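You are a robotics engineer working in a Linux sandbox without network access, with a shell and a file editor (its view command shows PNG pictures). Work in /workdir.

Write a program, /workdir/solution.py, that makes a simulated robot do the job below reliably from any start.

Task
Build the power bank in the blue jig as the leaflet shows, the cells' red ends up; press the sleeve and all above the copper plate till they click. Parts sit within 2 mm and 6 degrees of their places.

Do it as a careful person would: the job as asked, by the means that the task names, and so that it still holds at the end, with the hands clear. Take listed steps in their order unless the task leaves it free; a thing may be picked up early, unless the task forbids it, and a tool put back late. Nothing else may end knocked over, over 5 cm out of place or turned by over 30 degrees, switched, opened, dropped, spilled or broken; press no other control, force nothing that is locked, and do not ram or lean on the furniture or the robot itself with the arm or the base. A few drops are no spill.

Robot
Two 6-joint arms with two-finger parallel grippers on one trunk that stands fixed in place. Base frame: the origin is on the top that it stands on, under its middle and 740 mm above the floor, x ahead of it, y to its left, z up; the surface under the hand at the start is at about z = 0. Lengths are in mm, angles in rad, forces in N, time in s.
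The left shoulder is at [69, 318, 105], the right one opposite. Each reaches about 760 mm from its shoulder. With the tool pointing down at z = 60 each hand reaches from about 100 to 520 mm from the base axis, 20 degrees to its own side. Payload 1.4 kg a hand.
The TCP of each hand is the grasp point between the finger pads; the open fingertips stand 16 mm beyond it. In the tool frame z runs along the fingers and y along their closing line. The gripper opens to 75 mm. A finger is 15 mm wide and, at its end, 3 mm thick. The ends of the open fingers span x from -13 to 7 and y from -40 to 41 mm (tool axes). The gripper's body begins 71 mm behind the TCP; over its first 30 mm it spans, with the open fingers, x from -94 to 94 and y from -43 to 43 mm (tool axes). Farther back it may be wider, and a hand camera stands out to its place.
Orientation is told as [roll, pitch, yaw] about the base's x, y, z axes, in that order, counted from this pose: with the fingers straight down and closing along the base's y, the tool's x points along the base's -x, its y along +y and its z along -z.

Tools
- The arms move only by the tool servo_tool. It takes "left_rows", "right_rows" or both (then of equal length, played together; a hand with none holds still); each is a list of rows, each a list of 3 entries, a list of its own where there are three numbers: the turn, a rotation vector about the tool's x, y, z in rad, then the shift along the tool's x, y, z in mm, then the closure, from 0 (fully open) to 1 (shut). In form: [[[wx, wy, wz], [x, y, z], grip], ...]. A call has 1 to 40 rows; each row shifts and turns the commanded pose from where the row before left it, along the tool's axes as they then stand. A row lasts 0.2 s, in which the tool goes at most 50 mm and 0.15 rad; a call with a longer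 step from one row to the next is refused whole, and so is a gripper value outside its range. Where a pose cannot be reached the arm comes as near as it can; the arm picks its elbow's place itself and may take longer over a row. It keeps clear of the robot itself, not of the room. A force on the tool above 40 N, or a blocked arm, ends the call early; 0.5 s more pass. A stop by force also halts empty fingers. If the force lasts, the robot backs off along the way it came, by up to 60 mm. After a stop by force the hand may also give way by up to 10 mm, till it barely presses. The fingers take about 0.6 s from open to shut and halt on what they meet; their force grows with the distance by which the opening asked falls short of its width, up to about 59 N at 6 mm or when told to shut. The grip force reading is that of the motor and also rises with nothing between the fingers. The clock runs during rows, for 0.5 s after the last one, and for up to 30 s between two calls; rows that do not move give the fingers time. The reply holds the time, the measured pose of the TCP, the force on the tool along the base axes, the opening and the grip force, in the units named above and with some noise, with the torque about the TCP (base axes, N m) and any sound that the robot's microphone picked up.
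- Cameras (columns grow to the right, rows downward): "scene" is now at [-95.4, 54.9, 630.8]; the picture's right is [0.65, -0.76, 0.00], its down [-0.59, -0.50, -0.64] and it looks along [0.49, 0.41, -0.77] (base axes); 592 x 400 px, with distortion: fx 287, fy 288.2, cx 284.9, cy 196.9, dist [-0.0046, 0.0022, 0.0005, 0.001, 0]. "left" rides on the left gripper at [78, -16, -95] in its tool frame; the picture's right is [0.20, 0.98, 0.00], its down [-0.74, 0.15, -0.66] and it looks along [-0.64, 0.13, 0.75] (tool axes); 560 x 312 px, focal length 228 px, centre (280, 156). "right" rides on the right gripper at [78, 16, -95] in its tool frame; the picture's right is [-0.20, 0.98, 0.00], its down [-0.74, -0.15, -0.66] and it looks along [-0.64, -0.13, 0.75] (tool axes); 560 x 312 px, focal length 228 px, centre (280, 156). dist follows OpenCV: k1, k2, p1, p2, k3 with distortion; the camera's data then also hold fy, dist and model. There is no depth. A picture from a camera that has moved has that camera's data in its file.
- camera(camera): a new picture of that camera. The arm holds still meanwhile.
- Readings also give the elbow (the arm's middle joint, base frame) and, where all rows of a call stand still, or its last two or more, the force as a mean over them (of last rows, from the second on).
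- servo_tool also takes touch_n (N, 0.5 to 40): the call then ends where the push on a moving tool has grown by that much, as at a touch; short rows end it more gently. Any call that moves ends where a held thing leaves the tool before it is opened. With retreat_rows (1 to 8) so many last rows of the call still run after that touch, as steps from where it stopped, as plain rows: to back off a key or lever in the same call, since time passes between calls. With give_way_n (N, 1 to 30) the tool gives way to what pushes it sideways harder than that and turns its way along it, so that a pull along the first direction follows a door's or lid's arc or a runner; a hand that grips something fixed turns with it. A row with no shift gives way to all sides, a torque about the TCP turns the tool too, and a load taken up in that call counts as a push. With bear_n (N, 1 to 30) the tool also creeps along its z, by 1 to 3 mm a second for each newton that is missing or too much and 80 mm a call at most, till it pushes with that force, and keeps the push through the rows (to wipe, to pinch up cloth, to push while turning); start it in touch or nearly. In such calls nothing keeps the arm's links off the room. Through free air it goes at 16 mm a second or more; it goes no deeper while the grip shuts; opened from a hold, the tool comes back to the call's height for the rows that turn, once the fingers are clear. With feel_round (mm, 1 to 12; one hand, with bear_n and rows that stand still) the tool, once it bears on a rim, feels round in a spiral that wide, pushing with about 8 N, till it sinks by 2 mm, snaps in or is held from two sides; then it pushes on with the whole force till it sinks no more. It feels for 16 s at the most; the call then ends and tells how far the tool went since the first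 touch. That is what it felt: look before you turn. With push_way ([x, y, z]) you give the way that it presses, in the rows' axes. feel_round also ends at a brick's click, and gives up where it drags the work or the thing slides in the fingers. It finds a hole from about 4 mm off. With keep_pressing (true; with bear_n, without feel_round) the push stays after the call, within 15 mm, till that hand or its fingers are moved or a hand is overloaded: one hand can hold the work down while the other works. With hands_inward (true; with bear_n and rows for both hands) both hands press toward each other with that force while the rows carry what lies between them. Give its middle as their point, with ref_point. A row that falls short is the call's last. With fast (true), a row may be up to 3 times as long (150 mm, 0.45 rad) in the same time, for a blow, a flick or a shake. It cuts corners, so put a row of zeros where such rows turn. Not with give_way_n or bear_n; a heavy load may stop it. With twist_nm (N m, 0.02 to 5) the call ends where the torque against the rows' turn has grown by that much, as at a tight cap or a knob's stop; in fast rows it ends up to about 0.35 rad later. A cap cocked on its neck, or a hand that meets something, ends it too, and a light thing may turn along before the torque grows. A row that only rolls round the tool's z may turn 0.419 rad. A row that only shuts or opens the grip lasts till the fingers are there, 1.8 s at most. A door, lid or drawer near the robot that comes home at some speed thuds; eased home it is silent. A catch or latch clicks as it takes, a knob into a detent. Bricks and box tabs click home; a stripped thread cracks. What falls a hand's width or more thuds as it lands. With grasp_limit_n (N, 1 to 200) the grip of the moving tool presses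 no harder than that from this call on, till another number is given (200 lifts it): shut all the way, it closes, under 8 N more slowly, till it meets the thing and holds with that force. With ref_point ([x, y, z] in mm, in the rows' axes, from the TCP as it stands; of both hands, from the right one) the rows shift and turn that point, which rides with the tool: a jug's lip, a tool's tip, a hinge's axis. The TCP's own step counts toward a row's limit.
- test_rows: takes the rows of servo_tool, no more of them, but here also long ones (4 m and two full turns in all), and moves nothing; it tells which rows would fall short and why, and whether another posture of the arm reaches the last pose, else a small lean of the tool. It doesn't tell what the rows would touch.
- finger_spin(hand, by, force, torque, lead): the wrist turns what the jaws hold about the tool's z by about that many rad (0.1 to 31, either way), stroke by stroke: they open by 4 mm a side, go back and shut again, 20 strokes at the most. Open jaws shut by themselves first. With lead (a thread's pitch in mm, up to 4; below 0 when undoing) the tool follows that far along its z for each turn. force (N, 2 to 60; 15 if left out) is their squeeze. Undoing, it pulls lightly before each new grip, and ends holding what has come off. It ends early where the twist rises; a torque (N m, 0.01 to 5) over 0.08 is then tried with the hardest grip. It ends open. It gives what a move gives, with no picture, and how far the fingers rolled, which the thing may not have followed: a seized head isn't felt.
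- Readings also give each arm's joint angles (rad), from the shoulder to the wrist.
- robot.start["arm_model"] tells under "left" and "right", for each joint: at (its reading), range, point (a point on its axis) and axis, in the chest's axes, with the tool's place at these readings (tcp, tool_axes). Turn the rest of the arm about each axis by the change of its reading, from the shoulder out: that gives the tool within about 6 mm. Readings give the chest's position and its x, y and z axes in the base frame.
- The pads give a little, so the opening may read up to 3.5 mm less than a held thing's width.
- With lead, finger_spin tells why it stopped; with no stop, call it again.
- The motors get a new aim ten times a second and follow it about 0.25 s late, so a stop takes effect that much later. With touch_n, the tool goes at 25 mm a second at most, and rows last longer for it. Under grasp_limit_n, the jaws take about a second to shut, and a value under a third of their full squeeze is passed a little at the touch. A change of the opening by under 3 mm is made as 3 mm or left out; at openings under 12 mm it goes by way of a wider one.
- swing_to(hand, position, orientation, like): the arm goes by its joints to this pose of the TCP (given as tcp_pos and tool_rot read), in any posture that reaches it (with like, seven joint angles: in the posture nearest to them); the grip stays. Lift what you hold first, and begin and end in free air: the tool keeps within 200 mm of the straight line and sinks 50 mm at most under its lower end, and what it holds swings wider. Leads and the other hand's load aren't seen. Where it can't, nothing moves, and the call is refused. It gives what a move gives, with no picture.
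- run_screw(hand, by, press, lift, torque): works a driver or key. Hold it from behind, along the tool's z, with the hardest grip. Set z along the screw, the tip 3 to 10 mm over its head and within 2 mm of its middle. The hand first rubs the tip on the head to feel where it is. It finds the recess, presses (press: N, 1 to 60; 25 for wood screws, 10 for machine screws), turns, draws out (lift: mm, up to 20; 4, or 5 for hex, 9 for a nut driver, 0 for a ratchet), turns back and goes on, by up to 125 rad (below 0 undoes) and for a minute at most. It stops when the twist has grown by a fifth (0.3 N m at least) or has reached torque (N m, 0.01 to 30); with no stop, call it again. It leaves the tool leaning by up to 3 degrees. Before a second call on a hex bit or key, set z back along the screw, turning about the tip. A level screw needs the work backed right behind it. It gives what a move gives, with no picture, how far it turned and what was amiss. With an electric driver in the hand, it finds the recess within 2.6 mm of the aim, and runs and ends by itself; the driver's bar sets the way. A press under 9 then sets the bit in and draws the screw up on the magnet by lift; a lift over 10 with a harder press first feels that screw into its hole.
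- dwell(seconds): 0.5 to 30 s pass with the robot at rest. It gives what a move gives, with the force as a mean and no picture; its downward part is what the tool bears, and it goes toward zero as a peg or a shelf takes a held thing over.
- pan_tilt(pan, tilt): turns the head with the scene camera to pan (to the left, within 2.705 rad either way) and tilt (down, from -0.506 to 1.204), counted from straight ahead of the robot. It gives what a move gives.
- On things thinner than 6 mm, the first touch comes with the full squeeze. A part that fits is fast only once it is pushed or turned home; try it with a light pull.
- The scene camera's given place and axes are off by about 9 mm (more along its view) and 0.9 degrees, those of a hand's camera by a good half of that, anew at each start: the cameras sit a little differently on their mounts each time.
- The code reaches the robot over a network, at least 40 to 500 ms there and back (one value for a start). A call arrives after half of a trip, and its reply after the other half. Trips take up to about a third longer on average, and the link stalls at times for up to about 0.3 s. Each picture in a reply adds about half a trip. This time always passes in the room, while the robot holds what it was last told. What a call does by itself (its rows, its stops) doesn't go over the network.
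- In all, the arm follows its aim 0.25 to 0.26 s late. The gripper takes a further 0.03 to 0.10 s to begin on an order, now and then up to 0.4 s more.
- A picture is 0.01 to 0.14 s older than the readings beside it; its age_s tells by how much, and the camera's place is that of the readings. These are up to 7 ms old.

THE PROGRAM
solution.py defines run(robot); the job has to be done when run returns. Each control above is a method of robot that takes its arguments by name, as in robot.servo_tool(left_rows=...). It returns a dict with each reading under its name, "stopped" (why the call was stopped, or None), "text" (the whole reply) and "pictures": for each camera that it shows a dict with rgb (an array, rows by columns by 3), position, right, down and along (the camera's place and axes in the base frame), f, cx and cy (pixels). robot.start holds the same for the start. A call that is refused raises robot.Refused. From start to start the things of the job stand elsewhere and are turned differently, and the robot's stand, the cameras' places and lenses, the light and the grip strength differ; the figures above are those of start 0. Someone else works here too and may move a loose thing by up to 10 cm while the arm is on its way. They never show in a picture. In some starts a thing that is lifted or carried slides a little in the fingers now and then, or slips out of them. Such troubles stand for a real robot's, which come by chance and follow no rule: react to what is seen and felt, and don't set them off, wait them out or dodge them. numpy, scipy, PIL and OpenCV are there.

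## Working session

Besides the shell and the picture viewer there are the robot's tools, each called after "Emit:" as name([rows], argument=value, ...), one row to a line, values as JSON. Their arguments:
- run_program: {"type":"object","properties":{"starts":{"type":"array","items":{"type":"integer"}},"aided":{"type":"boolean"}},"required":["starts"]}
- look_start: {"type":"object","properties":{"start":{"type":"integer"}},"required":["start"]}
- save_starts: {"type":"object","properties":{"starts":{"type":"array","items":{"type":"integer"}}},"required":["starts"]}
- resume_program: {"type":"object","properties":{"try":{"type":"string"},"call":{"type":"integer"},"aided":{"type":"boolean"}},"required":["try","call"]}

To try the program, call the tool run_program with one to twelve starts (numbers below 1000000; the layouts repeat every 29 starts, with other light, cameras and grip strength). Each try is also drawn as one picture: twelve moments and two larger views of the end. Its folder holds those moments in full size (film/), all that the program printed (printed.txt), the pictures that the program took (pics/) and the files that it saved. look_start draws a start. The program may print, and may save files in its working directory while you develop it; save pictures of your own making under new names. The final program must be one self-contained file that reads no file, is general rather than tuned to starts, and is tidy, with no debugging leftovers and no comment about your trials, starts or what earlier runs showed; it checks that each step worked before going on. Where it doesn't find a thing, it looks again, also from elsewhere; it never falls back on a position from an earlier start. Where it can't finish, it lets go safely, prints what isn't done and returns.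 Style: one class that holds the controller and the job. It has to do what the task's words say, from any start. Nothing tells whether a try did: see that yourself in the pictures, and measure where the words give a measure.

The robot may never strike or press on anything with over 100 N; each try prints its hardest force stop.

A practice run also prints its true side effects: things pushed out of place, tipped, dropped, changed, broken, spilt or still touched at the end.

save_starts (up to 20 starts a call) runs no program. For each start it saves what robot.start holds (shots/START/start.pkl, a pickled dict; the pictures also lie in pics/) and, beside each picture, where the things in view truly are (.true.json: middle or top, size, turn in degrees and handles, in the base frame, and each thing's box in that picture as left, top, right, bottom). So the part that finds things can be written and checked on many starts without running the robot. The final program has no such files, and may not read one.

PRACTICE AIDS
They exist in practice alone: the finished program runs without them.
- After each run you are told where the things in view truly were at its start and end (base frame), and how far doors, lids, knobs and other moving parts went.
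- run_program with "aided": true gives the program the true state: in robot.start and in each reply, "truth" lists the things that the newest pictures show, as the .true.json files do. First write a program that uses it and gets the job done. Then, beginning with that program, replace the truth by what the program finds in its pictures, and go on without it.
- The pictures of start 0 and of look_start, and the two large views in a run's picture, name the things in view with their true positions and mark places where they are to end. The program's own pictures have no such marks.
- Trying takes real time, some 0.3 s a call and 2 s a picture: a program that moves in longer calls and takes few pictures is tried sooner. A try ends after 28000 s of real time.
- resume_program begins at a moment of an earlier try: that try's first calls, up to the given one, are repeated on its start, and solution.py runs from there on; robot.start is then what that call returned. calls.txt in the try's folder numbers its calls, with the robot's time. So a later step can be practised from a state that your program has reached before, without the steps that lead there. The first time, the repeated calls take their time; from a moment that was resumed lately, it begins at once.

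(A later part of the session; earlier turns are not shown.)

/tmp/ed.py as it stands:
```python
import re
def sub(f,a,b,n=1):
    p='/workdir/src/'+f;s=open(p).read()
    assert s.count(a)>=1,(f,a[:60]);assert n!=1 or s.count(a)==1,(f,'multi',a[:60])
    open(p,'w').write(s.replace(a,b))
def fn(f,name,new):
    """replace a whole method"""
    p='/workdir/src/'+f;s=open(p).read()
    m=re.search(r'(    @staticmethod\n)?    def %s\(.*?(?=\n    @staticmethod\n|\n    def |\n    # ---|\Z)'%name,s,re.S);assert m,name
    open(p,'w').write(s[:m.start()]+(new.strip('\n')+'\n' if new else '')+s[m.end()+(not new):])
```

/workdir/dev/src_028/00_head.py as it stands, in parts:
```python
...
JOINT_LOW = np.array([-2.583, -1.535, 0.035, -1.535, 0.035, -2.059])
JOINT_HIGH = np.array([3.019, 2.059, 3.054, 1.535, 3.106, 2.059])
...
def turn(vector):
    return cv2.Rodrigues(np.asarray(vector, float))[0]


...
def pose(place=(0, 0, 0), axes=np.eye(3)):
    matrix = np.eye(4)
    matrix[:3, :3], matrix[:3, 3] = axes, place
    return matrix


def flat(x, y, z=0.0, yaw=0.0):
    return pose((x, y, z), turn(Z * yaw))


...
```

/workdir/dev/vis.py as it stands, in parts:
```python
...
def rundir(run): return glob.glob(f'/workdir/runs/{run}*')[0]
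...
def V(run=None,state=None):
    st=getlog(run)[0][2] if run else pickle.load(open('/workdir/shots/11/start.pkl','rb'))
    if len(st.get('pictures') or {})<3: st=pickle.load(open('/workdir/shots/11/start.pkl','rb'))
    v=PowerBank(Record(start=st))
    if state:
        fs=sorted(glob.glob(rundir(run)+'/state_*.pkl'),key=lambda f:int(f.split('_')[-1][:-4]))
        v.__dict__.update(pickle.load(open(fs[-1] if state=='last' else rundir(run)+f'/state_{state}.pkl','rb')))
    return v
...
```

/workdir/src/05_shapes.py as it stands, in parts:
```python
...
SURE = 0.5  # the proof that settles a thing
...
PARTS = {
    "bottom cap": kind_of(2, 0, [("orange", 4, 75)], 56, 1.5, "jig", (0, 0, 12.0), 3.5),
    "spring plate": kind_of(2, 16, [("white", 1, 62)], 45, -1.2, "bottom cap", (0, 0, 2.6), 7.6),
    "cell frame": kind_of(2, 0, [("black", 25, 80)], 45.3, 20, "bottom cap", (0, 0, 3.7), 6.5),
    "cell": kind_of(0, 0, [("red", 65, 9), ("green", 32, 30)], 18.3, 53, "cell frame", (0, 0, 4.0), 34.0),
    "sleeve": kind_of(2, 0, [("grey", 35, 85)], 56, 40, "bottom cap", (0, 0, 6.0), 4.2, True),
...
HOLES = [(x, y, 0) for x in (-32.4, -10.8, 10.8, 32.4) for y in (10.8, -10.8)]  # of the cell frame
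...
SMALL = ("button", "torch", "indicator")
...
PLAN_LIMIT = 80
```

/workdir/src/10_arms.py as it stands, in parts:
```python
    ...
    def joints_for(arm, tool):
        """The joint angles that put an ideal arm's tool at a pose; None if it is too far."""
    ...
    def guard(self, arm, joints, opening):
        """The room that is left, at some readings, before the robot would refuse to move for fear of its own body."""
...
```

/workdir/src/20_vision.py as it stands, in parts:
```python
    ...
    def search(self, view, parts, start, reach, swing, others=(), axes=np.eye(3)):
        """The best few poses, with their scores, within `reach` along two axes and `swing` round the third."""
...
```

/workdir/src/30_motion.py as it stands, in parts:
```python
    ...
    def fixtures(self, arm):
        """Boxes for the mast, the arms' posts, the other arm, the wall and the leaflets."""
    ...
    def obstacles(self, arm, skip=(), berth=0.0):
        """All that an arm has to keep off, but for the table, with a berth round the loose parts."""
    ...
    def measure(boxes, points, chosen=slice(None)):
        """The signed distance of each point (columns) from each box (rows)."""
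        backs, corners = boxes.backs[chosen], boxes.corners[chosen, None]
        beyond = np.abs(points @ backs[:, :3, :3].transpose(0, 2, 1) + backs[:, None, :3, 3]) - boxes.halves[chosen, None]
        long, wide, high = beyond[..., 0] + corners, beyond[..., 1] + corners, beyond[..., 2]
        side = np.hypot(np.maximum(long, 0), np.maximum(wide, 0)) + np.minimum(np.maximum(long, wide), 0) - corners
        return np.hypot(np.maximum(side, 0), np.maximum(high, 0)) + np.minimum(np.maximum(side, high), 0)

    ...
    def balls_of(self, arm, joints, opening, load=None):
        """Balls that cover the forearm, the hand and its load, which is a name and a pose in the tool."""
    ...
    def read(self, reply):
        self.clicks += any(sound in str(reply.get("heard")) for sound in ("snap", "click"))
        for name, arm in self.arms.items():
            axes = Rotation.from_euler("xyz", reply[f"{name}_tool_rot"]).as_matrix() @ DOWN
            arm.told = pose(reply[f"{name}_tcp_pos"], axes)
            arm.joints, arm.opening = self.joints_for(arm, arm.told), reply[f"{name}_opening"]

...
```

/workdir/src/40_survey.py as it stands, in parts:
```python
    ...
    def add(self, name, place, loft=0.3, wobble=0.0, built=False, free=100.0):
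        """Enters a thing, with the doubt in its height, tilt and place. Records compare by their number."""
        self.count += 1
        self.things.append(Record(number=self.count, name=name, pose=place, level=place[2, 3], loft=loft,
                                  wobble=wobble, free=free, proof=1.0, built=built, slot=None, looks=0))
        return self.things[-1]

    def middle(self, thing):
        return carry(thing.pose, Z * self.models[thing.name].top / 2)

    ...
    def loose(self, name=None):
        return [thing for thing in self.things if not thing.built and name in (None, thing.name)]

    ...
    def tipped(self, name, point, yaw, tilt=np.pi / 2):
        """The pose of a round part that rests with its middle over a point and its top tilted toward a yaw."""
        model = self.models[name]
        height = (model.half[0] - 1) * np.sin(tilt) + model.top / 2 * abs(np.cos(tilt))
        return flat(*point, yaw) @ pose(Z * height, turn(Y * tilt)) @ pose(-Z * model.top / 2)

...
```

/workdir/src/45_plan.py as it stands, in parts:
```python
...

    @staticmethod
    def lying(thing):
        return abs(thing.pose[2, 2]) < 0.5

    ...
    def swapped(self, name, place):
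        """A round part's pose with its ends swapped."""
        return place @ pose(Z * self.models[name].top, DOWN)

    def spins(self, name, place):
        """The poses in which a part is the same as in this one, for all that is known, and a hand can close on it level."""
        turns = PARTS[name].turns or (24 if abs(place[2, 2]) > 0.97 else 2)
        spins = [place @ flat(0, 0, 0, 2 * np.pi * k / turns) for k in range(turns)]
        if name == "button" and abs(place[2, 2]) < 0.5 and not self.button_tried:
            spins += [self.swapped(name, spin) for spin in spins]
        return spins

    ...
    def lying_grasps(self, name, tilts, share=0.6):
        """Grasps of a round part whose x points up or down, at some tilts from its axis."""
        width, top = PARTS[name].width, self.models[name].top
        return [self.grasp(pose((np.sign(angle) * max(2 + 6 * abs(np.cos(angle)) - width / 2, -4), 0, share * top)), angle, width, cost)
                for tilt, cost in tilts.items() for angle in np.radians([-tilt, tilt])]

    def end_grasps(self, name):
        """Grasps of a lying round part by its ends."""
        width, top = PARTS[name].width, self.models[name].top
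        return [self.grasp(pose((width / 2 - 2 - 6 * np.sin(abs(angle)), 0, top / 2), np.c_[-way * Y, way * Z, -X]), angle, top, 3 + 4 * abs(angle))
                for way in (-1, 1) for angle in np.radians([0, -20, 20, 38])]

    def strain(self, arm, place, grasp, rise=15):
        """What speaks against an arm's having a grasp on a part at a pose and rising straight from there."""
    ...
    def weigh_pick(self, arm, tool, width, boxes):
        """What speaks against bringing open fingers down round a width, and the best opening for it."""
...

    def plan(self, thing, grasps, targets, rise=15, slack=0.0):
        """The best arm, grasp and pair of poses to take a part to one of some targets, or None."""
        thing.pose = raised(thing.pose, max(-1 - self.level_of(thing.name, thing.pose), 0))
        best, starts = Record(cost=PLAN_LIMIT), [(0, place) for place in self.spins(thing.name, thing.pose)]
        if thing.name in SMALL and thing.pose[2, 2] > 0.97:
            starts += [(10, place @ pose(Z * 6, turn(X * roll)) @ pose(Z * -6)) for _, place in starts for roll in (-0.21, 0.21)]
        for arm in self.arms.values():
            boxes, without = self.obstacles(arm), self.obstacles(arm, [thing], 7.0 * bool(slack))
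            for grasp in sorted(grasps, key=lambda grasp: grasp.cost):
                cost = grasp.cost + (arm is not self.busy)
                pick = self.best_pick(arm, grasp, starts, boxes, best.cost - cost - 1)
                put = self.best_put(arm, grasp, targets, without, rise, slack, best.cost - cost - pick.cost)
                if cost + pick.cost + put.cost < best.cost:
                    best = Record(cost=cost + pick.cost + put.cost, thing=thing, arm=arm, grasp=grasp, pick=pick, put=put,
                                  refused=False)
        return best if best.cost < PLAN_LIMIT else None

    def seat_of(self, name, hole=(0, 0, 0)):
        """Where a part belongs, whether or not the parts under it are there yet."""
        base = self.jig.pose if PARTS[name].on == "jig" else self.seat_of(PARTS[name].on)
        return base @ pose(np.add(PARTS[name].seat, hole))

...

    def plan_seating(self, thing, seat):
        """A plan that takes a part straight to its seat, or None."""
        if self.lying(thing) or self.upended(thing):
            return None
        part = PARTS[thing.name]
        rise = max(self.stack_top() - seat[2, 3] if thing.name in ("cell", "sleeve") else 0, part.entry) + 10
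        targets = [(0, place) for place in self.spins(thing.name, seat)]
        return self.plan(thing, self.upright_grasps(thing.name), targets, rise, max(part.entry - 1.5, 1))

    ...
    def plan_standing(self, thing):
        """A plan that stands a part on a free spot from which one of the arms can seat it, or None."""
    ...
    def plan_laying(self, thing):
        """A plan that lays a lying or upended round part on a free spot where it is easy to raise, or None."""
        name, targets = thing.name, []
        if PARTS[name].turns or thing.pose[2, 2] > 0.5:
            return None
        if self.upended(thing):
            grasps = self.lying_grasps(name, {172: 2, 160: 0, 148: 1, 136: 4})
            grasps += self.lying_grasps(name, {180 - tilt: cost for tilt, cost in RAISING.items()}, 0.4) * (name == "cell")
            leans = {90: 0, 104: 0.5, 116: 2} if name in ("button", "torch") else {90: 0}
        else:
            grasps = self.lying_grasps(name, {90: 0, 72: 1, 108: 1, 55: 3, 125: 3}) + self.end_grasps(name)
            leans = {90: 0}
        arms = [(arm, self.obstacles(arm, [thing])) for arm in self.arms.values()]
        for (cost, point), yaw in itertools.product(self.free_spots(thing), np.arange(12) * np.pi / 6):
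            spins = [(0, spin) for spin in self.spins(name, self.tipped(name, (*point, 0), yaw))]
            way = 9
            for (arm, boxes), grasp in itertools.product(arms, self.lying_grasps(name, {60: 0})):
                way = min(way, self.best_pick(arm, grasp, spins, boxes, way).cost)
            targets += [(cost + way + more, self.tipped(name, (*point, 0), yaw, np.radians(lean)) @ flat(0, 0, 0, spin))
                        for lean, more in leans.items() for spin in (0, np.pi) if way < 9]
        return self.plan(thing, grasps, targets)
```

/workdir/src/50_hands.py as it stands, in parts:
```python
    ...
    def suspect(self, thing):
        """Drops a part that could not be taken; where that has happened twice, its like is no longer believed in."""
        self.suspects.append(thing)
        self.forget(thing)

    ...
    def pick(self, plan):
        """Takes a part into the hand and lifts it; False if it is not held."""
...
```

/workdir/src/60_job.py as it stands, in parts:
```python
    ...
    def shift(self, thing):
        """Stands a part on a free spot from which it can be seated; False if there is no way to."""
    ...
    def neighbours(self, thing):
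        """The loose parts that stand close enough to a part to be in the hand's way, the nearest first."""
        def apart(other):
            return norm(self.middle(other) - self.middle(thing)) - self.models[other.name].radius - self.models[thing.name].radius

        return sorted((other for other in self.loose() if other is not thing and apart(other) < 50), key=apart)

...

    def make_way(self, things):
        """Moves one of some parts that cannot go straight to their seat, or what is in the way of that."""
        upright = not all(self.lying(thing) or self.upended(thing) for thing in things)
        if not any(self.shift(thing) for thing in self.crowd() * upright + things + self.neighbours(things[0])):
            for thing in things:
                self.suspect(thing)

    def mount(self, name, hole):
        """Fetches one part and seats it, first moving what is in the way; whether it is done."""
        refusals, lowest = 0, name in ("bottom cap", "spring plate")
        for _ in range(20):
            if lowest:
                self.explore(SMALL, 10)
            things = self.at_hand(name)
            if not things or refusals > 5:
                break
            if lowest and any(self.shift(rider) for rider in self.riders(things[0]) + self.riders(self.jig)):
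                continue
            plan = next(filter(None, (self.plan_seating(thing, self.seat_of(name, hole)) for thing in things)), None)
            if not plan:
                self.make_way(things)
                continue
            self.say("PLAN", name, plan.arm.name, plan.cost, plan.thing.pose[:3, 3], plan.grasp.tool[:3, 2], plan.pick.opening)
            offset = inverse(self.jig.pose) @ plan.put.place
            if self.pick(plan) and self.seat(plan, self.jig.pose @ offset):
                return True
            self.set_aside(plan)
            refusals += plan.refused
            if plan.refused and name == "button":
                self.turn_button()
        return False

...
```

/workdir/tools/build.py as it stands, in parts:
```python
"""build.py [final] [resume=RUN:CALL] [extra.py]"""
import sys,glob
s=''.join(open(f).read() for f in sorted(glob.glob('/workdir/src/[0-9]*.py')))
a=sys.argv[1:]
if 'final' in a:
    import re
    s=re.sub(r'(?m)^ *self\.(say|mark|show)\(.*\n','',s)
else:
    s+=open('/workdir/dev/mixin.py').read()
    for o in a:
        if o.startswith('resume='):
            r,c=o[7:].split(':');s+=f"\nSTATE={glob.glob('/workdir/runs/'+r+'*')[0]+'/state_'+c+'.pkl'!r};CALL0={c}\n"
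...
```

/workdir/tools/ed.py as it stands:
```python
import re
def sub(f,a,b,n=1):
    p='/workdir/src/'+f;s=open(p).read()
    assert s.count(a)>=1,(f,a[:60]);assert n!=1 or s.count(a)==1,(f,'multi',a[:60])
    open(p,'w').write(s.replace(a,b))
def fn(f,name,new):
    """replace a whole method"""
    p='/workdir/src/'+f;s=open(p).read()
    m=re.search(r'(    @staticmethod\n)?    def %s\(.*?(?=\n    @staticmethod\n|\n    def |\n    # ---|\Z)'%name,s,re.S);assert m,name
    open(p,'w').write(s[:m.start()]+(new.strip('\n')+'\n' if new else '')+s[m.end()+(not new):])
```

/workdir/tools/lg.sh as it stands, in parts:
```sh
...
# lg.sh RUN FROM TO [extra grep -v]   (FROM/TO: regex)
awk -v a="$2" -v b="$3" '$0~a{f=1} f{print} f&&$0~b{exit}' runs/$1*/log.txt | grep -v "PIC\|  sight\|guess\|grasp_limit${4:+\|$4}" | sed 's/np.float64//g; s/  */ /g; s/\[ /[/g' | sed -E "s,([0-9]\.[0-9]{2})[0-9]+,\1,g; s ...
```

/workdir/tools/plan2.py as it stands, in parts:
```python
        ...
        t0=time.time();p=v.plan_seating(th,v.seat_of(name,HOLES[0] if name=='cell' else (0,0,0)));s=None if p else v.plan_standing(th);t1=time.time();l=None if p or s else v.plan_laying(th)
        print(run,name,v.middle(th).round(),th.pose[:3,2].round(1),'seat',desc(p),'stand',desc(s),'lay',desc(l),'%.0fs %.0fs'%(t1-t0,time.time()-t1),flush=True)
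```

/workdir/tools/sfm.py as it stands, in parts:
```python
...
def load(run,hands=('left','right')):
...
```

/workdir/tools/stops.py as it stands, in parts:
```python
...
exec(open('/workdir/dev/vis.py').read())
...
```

```bash
cd /workdir && python - <<'EOF'
exec(open('tools/ed.py').read())
sub('45_plan.py','def plan(self, thing, grasps, targets, rise=15, slack=0.0):','def plan(self, thing, grasps, targets, rise=15, slack=0.0, berth=0.0):')
sub('45_plan.py','[thing], 7.0 * bool(slack))','[thing], berth)')
sub('45_plan.py','''    def plan_seating(self, thing, seat):
        """A plan that takes a part straight to its seat, or None."""''','''    def plan_seating(self, thing, seat, berth=7.0):
        """A plan that takes a part straight to its seat, with room to rub it in, or None."""''')
sub('45_plan.py','rise, max(part.entry - 1.5, 1))','rise, max(part.entry - 1.5, 1), berth)')
fn('60_job.py','make_way','''
    def make_way(self, things, seat):
        """Moves one of some parts that cannot go straight to their seat, or what is in the way of that."""
        crowd = self.crowd() if any(self.plan_seating(thing, seat, 0) for thing in things) else []
        if not any(self.shift(thing) for thing in crowd + things + self.neighbours(things[0])):
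            for thing in things:
                self.suspect(thing)
''')
sub('60_job.py','''            plan = next(filter(None, (self.plan_seating(thing, self.seat_of(name, hole)) for thing in things)), None)
            if not plan:
                self.make_way(things)
''','''            seat = self.seat_of(name, hole)
            plan = next(filter(None, (self.plan_seating(thing, seat) for thing in things)), None)
            if not plan:
                self.make_way(things, seat)
''')
EOF
cat > /tmp/dbg.py <<'EOF'
exec(open('/workdir/dev/vis.py').read())
import re
def st(run,name):
    v=V(run,re.search(r'MARK (\d+) surveyed',open(rundir(run)+'/log.txt').read()).group(1));v.button_tried=False;v.dropped=set();v.stack=[v.jig];v.things=[t for t in v.things if t.proof>=SURE]
    for k in PARTS:
        if k==name: break
        for hole in (HOLES if k=='cell' else [(0,0,0)]):
            if v.loose(k): v.things.remove(v.loose(k)[0])
            v.stack.append(v.add(k,v.seat_of(k,hole),built=True))
    return v
def why(v,th,grasps):
    for arm in v.arms.values():
        boxes=v.obstacles(arm)
        for g in grasps:
            for pl in v.spins(th.name,th.pose):
                tool=pl@g.tool;j=v.joints_for(arm,pose(-arm.errors[10:13])@tool)
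                if j is None or (j<JOINT_LOW).any() or (j>JOINT_HIGH).any(): continue
                b=v.balls_of(arm,j,g.width+11);D=v.measure(boxes,b[:,:3])-b[:,3];k=np.unravel_index(D.argmin(),D.shape)
                if (b[:,2]-b[:,3]).min()>-3: print(arm.name[0],tool[:3,2].round(1),j.round(1),'strain %.0f guard %.0f'%(v.strain(arm,pl,g),v.guard(arm,j,g.width+11)),'d %.0f box %d ball %d'%(D.min(),*k),'pick',v.weigh_pick(arm,tool,g.width,boxes) if v.strain(arm,pl,g)<99 else '')
if __name__=='__main__':
    v=st('028_start84','spring plate');th=v.loose('spring plate')[0];print(v.plan_seating(th,v.seat_of(th.name),0) is not None,[(t.name,t.pose[:2,3]) for t in v.crowd()])
    v=st('028_start62','cell');th=[t for t in v.loose('cell') if v.lying(t)][0];print(v.middle(th),th.pose[:3,2]);v.things=[t for t in v.things if t.name!='cell' or t is th]
    why(v,th,v.lying_grasps('cell',{90:0,72:1,108:1,55:3,125:3}))
    v=st('028_start90','button');th=v.loose('button')[0];print(v.middle(th),th.pose[:3,2],len(v.walls),[(p[:3,3],h) for p,h,c in v.walls])
    why(v,th,v.lying_grasps('button',{90:0,72:1,108:1,55:3,125:3})+v.end_grasps('button'))
EOF
python /tmp/dbg.py | sed 's/np.float64//g' | cut -c1-400
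```

```text
True [('cell', array([ 211.56, -133.43])), ('cell', array([211.53, -78.  ]))]
[  4.05 144.87   8.87] [0.74 0.67 0.  ]
l [ 0. -0. -1.] [ 2.  -0.2  2.4  0.9  1.6 -0.4] strain inf guard 4 d -2 box 52 ball 28 pick 
l [-0.2 -0.2 -1. ] [ 1.9 -0.5  2.6  0.8  1.4 -0.5] strain inf guard -19 d -11 box 9 ball 22 pick 
l [ 0.2  0.2 -1. ] [ 2.1  0.2  2.2  1.1  1.7 -0.3] strain inf guard 1 d -4 box 1 ball 13 pick 
l [-0.4 -0.4 -0.8] [ 0.9 -0.8  3.   0.9  1.   1.7] strain inf guard -54 d -61 box 9 ball 9 pick 
l [-0.4 -0.4 -0.8] [ 1.7 -0.8  2.8  0.7  1.2 -0.6] strain inf guard -15 d -27 box 9 ball 9 pick 
l [ 0.4  0.4 -0.8] [ 2.2  0.5  2.   1.3  1.7 -0.2] strain 3 guard 19 d -0 box 52 ball 34 pick (inf, 35.3)
r [ 0.  0. -1.] [1.6 0.9 0.9 1.3 1.6 0.9] strain inf guard -37 d -23 box 10 ball 7 pick 
r [ 0.2  0.2 -1. ] [1.7 0.7 1.3 1.  1.8 0.9] strain inf guard -1 d -3 box 52 ball 224 pick 
r [ 0.2  0.2 -1. ] [ 1.9  0.6  1.6  0.8  1.9 -2. ] strain inf guard 8 d -31 box 0 ball 4 pick 
r [ 0.4  0.4 -0.8] [1.8 0.5 1.6 0.7 2.1 1. ] strain 5 guard 20 d -9 box 0 ball 4 pick (inf, 35.3)
r [ 0.4  0.4 -0.8] [ 2.   0.5  1.8  0.6  2.1 -2. ] strain inf guard -10 d -41 box 0 ball 5 pick 
[ 507.91 -329.62    4.26] [-0.43 -0.9   0.  ] 5 [(array([   0.  , 1043.86,    0.  ]), (2000, 500, 2000)), (array([ 583.9 , -647.48,   93.17]), (60, (222.0), 200)), (array([596.23, -60.39,  93.17]), (60, (222.0), 200)), (array([ 220.44, -455.67,    4.  ]), (75, 110, 4)), (array([ 220.44, -455.67,   12.  ]), (60, 100, 12))]
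r [-0. -0. -1.] [-0.2  0.6  1.4  1.1  1.6  1.9] strain 5 guard 212 d -29 box 5 ball 23 pick (inf, 27)
r [-0. -0. -1.] [ 0.   0.8  1.2  1.2  1.6 -1.1] strain 4 guard 219 d -43 box 5 ball 7 pick (inf, 27)
r [-0.  0. -1.] [ 0.   0.8  1.2  1.2  1.6 -1.1] strain 4 guard 219 d -42 box 5 ball 7 pick (inf, 27)
r [-0. -0. -1.] [-0.2  0.6  1.4  1.1  1.6  1.9] strain 5 guard 212 d -30 box 5 ball 23 pick (inf, 27)
r [ 0.1  0.3 -1. ] [-0.3  0.6  1.6  0.9  1.3  1.7] strain 5 guard 206 d -8 box 4 ball 13 pick (inf, 27)
r [-0.1 -0.3 -1. ] [ 0.1  1.   0.8  1.5  1.8 -1. ] strain inf guard 191 d -76 box 5 ball 7 pick 
r [ 0.1  0.3 -1. ] [-0.1  0.6  1.4  1.   1.3 -1.2] strain 4 guard 213 d -12 box 5 ball 344 pick (inf, 27)
r [-0.1 -0.3 -1. ] [-0.   0.8  1.2  1.3  1.9  2. ] strain 7 guard 219 d -53 box 5 ball 23 pick (inf, 27)
r [-0.1 -0.3 -1. ] [-0.   0.7  1.2  1.3  1.9  2. ] strain 7 guard 218 d -52 box 5 ball 23 pick (inf, 27)
r [ 0.1  0.3 -1. ] [-0.1  0.6  1.4  1.   1.3 -1.2] strain 4 guard 213 d -15 box 5 ball 344 pick (inf, 27)
r [-0.1 -0.3 -1. ] [ 0.1  1.   0.8  1.5  1.8 -1. ] strain 6 guard 192 d -75 box 5 ball 7 pick (inf, 27)
r [ 0.1  0.3 -1. ] [-0.3  0.6  1.6  0.9  1.3  1.7] strain 5 guard 206 d -9 box 4 ball 13 pick (inf, 27)
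r [ 0.2  0.5 -0.8] [-0.4  0.6  1.6  0.8  1.   1.6] strain 5 guard 202 d -20 box 4 ball 17 pick (inf, 27)
r [ 0.2  0.5 -0.8] [-0.2  0.6  1.5  0.9  1.  -1.3] strain 4 guard 207 d -4 box 34 ball 209 pick (inf, 27)
r [ 0.2  0.5 -0.8] [-0.2  0.6  1.5  0.9  1.  -1.3] strain 4 guard 207 d -4 box 34 ball 209 pick (inf, 27)
r [ 0.2  0.5 -0.8] [-0.4  0.6  1.6  0.8  1.   1.6] strain 5 guard 202 d -21 box 4 ball 17 pick (inf, 27)
r [-0. -0. -1.] [-0.1  0.9  0.9  1.3  1.6  0.3] strain 4 guard 184 d -8 box 5 ball 21 pick (inf, 30.6)
r [ 0.3 -0.1 -0.9] [-0.   0.5  1.6  0.7  1.7  0.4] strain 3 guard 205 d -5 box 5 ball 17 pick (inf, 30.6)
r [-0. -0. -1.] [-0.1  0.9  0.9  1.3  1.6  0.3] strain 4 guard 184 d -8 box 5 ball 21 pick (inf, 30.6)
r [ 0.3 -0.1 -0.9] [-0.   0.5  1.6  0.7  1.7  0.4] strain 3 guard 205 d -5 box 5 ball 17 pick (inf, 30.6)
```

```bash
cd /workdir && python tools/stops.py 028_start90 028_start69 | cut -c1-200; python - <<'EOF'
exec(open('/tmp/dbg.py').read().split("if __name__")[0])
v=st('028_start62','cell');th=[t for t in v.loose('cell') if v.lying(t)][0];v.things=[t for t in v.things if t.name!='cell' or t is th]
k=len(v.fixtures(v.arms['left']))
for t in v.things:
    n=len(v.models[t.name].boxes)
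    if k<=52<k+n: print(t.name,t.pose[:3,3])
    k+=n
print([(t.name,t.pose[:3,3]) for t in v.neighbours(th)])
EOF
grep -n "leaflet\|leant" runs/028_start90/log.txt | cut -c1-260 | head -5; python - <<'EOF'
import pickle
L=pickle.load(open('/workdir/dev/layouts.pkl','rb'))
print(list(L[3].keys()))
EOF
```

```text
90 281 r [1.71 0.8  0.75 1.44 1.68 1.  ] g-13 d1 box10/18 ball7 other off 0.03  the other arm; short by 4.0 mm and 0.017 rad) 
90 286 l [ 2.1  -0.19  1.85  1.52  1.59 -0.33] g0 d1 box0/18 ball7 other off 0.06  the robot's body; short by 14.0 mm and 0.087 rad) 
90 288 l [ 1.99 -0.22  1.84  1.56  1.59 -0.31] g8 d6 box0/18 ball7 other off 0.06  the arm was blocked LEANT
90 646 r [-0.24  0.54  1.57  0.81  0.98 -1.32] g205 d2 box4/18 ball18 other off 0.02 the right forearm leant on something, up to 5 N  LEANT
69 102 l [-1.31 -0.26  2.09  1.27  1.2   1.09] g98 d-3 box3/18 ball7 other off 0.01  the arm was blocked LEANT
69 103 l [-1.26 -0.24  2.07  1.29  1.2   1.09] g99 d-2 box3/18 ball7 other off 0.01  the arm was blocked LEANT
cell [-20.08 123.1    8.87]
[]
738:   #288 l n=22 {} pos [11.2, 148.6, 172.8] F [-0.1, -2.0, 1.7] op 62.0 stopped in row 3 (left hand): the arm was blocked; the commanded pose is now the measured one {'the left forearm leant on something, up to 24 N': ''}
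1323:   #646 r n=5 {} pos [497.4, -350.5, 25.4] F [-0.8, 1.2, 3.5] op 27.0  {'the right forearm leant on something, up to 5 N': ''}
['bottom cap', 'spring plate', 'cell frame', 'round cell 3', 'round cell 4', 'round cell 5', 'round cell 6', 'round cell 7', 'round cell 8', 'round cell 9', 'round cell 10', 'copper contact plate', 'outer sleeve', 'charging board', 'charge indicator', 'torch module', 'cell holder', 'button cap', 'top cap', 'port cover', 'keypad circuit board', 'circuit parts rest', 'power bank leaflet', 'housing parts rest', 'keypad phone leaflet', 'battery door', 'middle frame']
```

```bash
cd /workdir && sed -i 's/                b=v.balls_of(arm,j,g.width+11)/                j=j-v.errors_at(arm,j-arm.errors[:6]);b=v.balls_of(arm,j,g.width+11)/' /tmp/dbg.py && python - <<'EOF' | sed 's/np.float64//g' | cut -c1-300
exec(open('/tmp/dbg.py').read().split("if __name__")[0])
L=pickle.load(open('/workdir/dev/layouts.pkl','rb'))
for k in('power bank leaflet','keypad phone leaflet','button cap'): print(L[3][k])
v=st('028_start62','cell');th=[t for t in v.loose('cell') if v.lying(t)][0];v.things=[t for t in v.things if t.name!='cell' or t is th]
why(v,th,v.lying_grasps('cell',{90:0,81:0,99:0,72:1,108:1,63:0,117:0,55:3,125:3}))
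print([x for k,x in L[4].items() if 'round cell' in k and x['tilt']>5])
EOF
grep -n "SHIFT cell" runs/028_start62/log.txt | cut -c1-200
```

```text
{'name': 'power bank leaflet', 'centre': [566.0, -62.0, 133.0], 'size': [420.0, 193.0, 265.0], 'yaw': -91.0, 'tilt': 0, 'foot_top_z': [0.0, 265.0]}
{'name': 'keypad phone leaflet', 'centre': [554.0, -640.0, 133.0], 'size': [420.0, 193.0, 265.0], 'yaw': -90.0, 'tilt': 0, 'foot_top_z': [0.0, 265.0]}
{'name': 'button cap', 'centre': [504.0, -329.0, 5.0], 'size': [10.0, 10.0, 14.0], 'yaw': 150.0, 'tilt': 90, 'foot_top_z': [0.0, 10.0]}
l [ 0. -0. -1.] [ 2.1 -0.2  2.4  0.9  1.6 -0.4] strain inf guard 3 d 6 box 52 ball 38 pick 
l [-0.1 -0.1 -1. ] [ 2.  -0.3  2.5  0.8  1.5 -0.4] strain inf guard -1 d 6 box 52 ball 44 pick 
l [ 0.1  0.1 -1. ] [ 2.1 -0.   2.3  1.   1.6 -0.3] strain inf guard -1 d -3 box 1 ball 13 pick 
l [-0.2 -0.2 -1. ] [ 1.9 -0.5  2.6  0.7  1.4 -0.5] strain inf guard -9 d -2 box 9 ball 22 pick 
l [ 0.2  0.2 -1. ] [ 2.1  0.2  2.2  1.1  1.7 -0.3] strain inf guard 2 d -7 box 1 ball 13 pick 
l [-0.3 -0.3 -0.9] [ 1.2 -0.9  2.9  0.9  1.1  1.9] strain inf guard -40 d -56 box 9 ball 9 pick 
l [-0.3 -0.3 -0.9] [ 1.8 -0.7  2.7  0.7  1.3 -0.6] strain inf guard -9 d -7 box 9 ball 22 pick 
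l [ 0.3  0.3 -0.9] [ 2.1  0.3  2.1  1.2  1.7 -0.3] strain inf guard 4 d -4 box 1 ball 13 pick 
l [-0.4 -0.4 -0.8] [ 0.9 -0.8  3.   0.9  1.   1.6] strain inf guard -54 d -59 box 9 ball 9 pick 
l [-0.4 -0.4 -0.8] [ 1.7 -0.8  2.8  0.7  1.2 -0.7] strain inf guard -14 d -25 box 9 ball 9 pick 
l [ 0.4  0.4 -0.8] [ 2.2  0.5  2.   1.3  1.7 -0.2] strain 3 guard 18 d -1 box 1 ball 17 pick (inf, 35.3)
r [ 0.  0. -1.] [1.6 0.9 0.9 1.4 1.6 0.8] strain inf guard -33 d -20 box 10 ball 7 pick 
r [ 0.1  0.1 -1. ] [1.6 0.8 1.1 1.2 1.7 0.9] strain inf guard -18 d 3 box 10 ball 7 pick 
r [ 0.2  0.2 -1. ] [1.7 0.7 1.3 1.  1.8 0.9] strain inf guard 2 d 6 box 52 ball 44 pick 
r [ 0.2  0.2 -1. ] [ 1.9  0.5  1.6  0.8  1.9 -2. ] strain inf guard 7 d -31 box 0 ball 4 pick 
r [ 0.3  0.3 -0.9] [1.7 0.6 1.5 0.8 2.  0.9] strain 4 guard 25 d 6 box 52 ball 36 pick ((6.756737478735505), 29.3)
r [ 0.3  0.3 -0.9] [ 1.9  0.5  1.7  0.7  2.  -2. ] strain inf guard -8 d -46 box 0 ball 5 pick 
r [ 0.4  0.4 -0.8] [1.8 0.5 1.6 0.7 2.1 1. ] strain 5 guard 19 d -9 box 0 ball 5 pick (inf, 35.3)
r [ 0.4  0.4 -0.8] [ 2.   0.5  1.8  0.6  2.2 -2. ] strain inf guard -11 d -42 box 0 ball 5 pick 
[{'name': 'round cell', 'centre': [4.0, 146.0, 9.0], 'size': [18.0, 18.0, 65.0], 'yaw': 132.0, 'tilt': 90, 'foot_top_z': [-4.0, 22.0], 'box': [259, 263, 272, 290]}]
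949:SHIFT cell [-20.03 123.12   8.85] ('left', np.float64(12.076836237774675), array([182.5 , 118.27,   8.9 ]), np.float64(6.123233995736766e-17), array([-1.,  0., -0.]))
960:SHIFT cell [ 26.19 164.77   8.89] ('right', np.float64(23.387635425759207), array([150.  , 195.77,   8.9 ]), np.float64(6.123233995736766e-17), array([-0.95,  0.  , -0.31]))
969:SHIFT cell [-19.53 124.65  11.86] ('left', np.float64(18.91161527936365), array([182.5 , 118.27,   8.9 ]), np.float64(6.123233995736766e-17), array([-1.,  0., -0.]))
980:SHIFT cell [ 26.88 165.16   9.34] ('right', np.float64(28.109482983106894), array([150.  , 195.77,   8.9 ]), np.float64(6.123233995736766e-17), array([-0.95,  0.  , -0.31]))
990:SHIFT cell [-19.38 124.22  10.08] ('right', np.float64(22.67644009734829), array([147.5 ,  73.27,   8.9 ]), np.float64(6.123233995736766e-17), array([0.95, 0.  , 0.31]))
1011:SHIFT cell [144.51  74.35   8.9 ] ('left', np.float64(17.098326200147206), array([165.  , 103.27,   0.  ]), np.float64(1.0), array([ 0.85,  0.  , -0.53]))
```

```bash
cd /workdir && python - <<'EOF'
exec(open('tools/ed.py').read())
sub('45_plan.py','''        best, starts = Record(cost=PLAN_LIMIT), [(0, place) for place in self.spins(thing.name, thing.pose)]
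        if thing.name in SMALL and thing.pose[2, 2] > 0.97:
            starts += [(10, place @ pose(Z * 6, turn(X * roll)) @ pose(Z * -6)) for _, place in starts for roll in (-0.21, 0.21)]
''','''        best, starts = Record(cost=PLAN_LIMIT), self.starts_of(thing)
''')
sub('45_plan.py','''    @staticmethod
    def grasp(''','''    def starts_of(self, thing):
        """The poses in which a part may be taken, with their cost: a round one yields to fingers that close askew."""
        skews = [(0, np.zeros(3))]
        if self.lying(thing):
            skews = [(7 * bool(yaw) + 5 * bool(roll), (yaw, 0, roll)) for yaw in (0, -0.35, 0.35) for roll in (0, -0.22, 0.22)]
        elif thing.name in SMALL and thing.pose[2, 2] > 0.97:
            skews += [(10, X * roll) for roll in (-0.21, 0.21)]
        half = Z * self.models[thing.name].top / 2
        return [(cost, place @ pose(half, turn(skew)) @ pose(-half))
                for place in self.spins(thing.name, thing.pose) for cost, skew in skews]

    @staticmethod
    def grasp(''')
sub('45_plan.py','np.radians([0, -20, 20, 38])]','np.radians([0, -20, 20, -31, 31, -42, 42])]')
sub('45_plan.py','''            grasps = self.lying_grasps(name, {90: 0, 72: 1, 108: 1, 55: 3, 125: 3}) + self.end_grasps(name)
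''','''            grasps = self.lying_grasps(name, {90 + tilt: (tilt / 18) ** 2 for tilt in range(-36, 37, 9)}) + self.end_grasps(name)
''')
EOF
cat > /tmp/dbg2.py <<'EOF'
exec(open('/tmp/dbg.py').read().split("if __name__")[0])
def desc(pl):
    if not pl: return None
    t=pl.pick.place@pl.grasp.tool;u=pl.put.place@pl.grasp.tool
    return f'{pl.arm.name[0]} cost {pl.cost:.0f} z{t[:3,2]} y{t[:3,1]} w{pl.grasp.width} op{pl.pick.opening} to {pl.put.place[:3,3].round()} {pl.put.place[2,2]:.1f} z{u[:3,2]}'
def go(v,th):
    t0=time.process_time();s=v.plan_standing(th);t1=time.process_time();l=None if s else v.plan_laying(th);print(th.name,v.middle(th),'S',desc(s),'L',desc(l),'%.0fs %.0fs'%(t1-t0,time.process_time()-t1),flush=True)
if __name__=='__main__':
    v=st('028_start62','cell');th=[t for t in v.loose('cell') if v.lying(t)][0];v.things=[t for t in v.things if t.name!='cell' or t is th];go(v,th)
    th.pose=v.swapped('cell',flat(170,100));go(v,th)
    v=st('028_start90','button');th=v.loose('button')[0]
    v.walls=[(p@pose(Z*50),(h[0],h[1]+10,h[2]),c) if h[2]==200 else (p,h,c) for p,h,c in v.walls];go(v,th)
    for yaw in range(0,180,30):
        th.pose=v.tipped('button',(504,-329,0),np.radians(yaw));go(v,th)
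EOF
python /tmp/dbg2.py | cut -c1-250
```

```text
cell [  4.05 144.87   8.87] S None L l cost 24 z[ 0. -0. -1.] y[ 0.37 -0.93  0.  ] w18.3 op35.3 to [178. 432.   9.] 0.0 z[ 0.  0. -1.] 1s 4s
cell [170.  100.   32.5] S None L l cost 28 z[ 0.77 -0.45 -0.45] y[0.5  0.87 0.  ] w18.3 op35.3 to [181. 236.   9.] 0.0 z[-0.23 -0.39 -0.89] 0s 4s
button [ 507.91 -329.62    4.26] S None L r cost 22 z[ 0.42  0.41 -0.81] y[-0.7   0.72  0.  ] w10 op27 to [120. -21.   5.] 0.0 z[ 0.    0.59 -0.81] 2s 5s
button [ 504.   -329.      4.85] S None L r cost 14 z[ 0.59  0.   -0.81] y[0. 1. 0.] w10 op21 to [120.  -8.   5.] 0.0 z[ 0.    0.59 -0.81] 2s 4s
button [ 504.   -329.      4.85] S r cost 33 z[ 0.46  0.26 -0.85] y[ 0.75 -0.62  0.21] w10 op27 to [120. -16.   1.] 1.0 z[ 0.    0.74 -0.67] L None 4s 0s
button [ 504.   -329.      4.85] S None L r cost 19 z[ 0.33  0.16 -0.93] y[ 0.85 -0.49  0.22] w10 op21 to [120. -66.   5.] 0.0 z[-0.   -0.31 -0.95] 3s 5s
button [ 504.   -329.      4.85] S None L r cost 19 z[ 0.22 -0.16 -0.96] y[ 0.98 -0.    0.22] w10 op27 to [120. -53.   5.] 0.0 z[-0.    0.16 -0.99] 2s 5s
button [ 504.   -329.      4.85] S None L r cost 18 z[ 0.33 -0.16 -0.93] y[0.85 0.49 0.22] w10 op21 to [123. -54.   5.] 0.0 z[ 0.15  0.27 -0.95] 2s 5s
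button [ 504.   -329.      4.85] S None L r cost 17 z[ 0.37  0.03 -0.93] y[0.49 0.85 0.22] w10 op21 to [123. -54.   5.] 0.0 z[ 0.15  0.27 -0.95] 2s 4s
```

```bash
cd /workdir && python tools/build.py
```

```text
2458 lines
```

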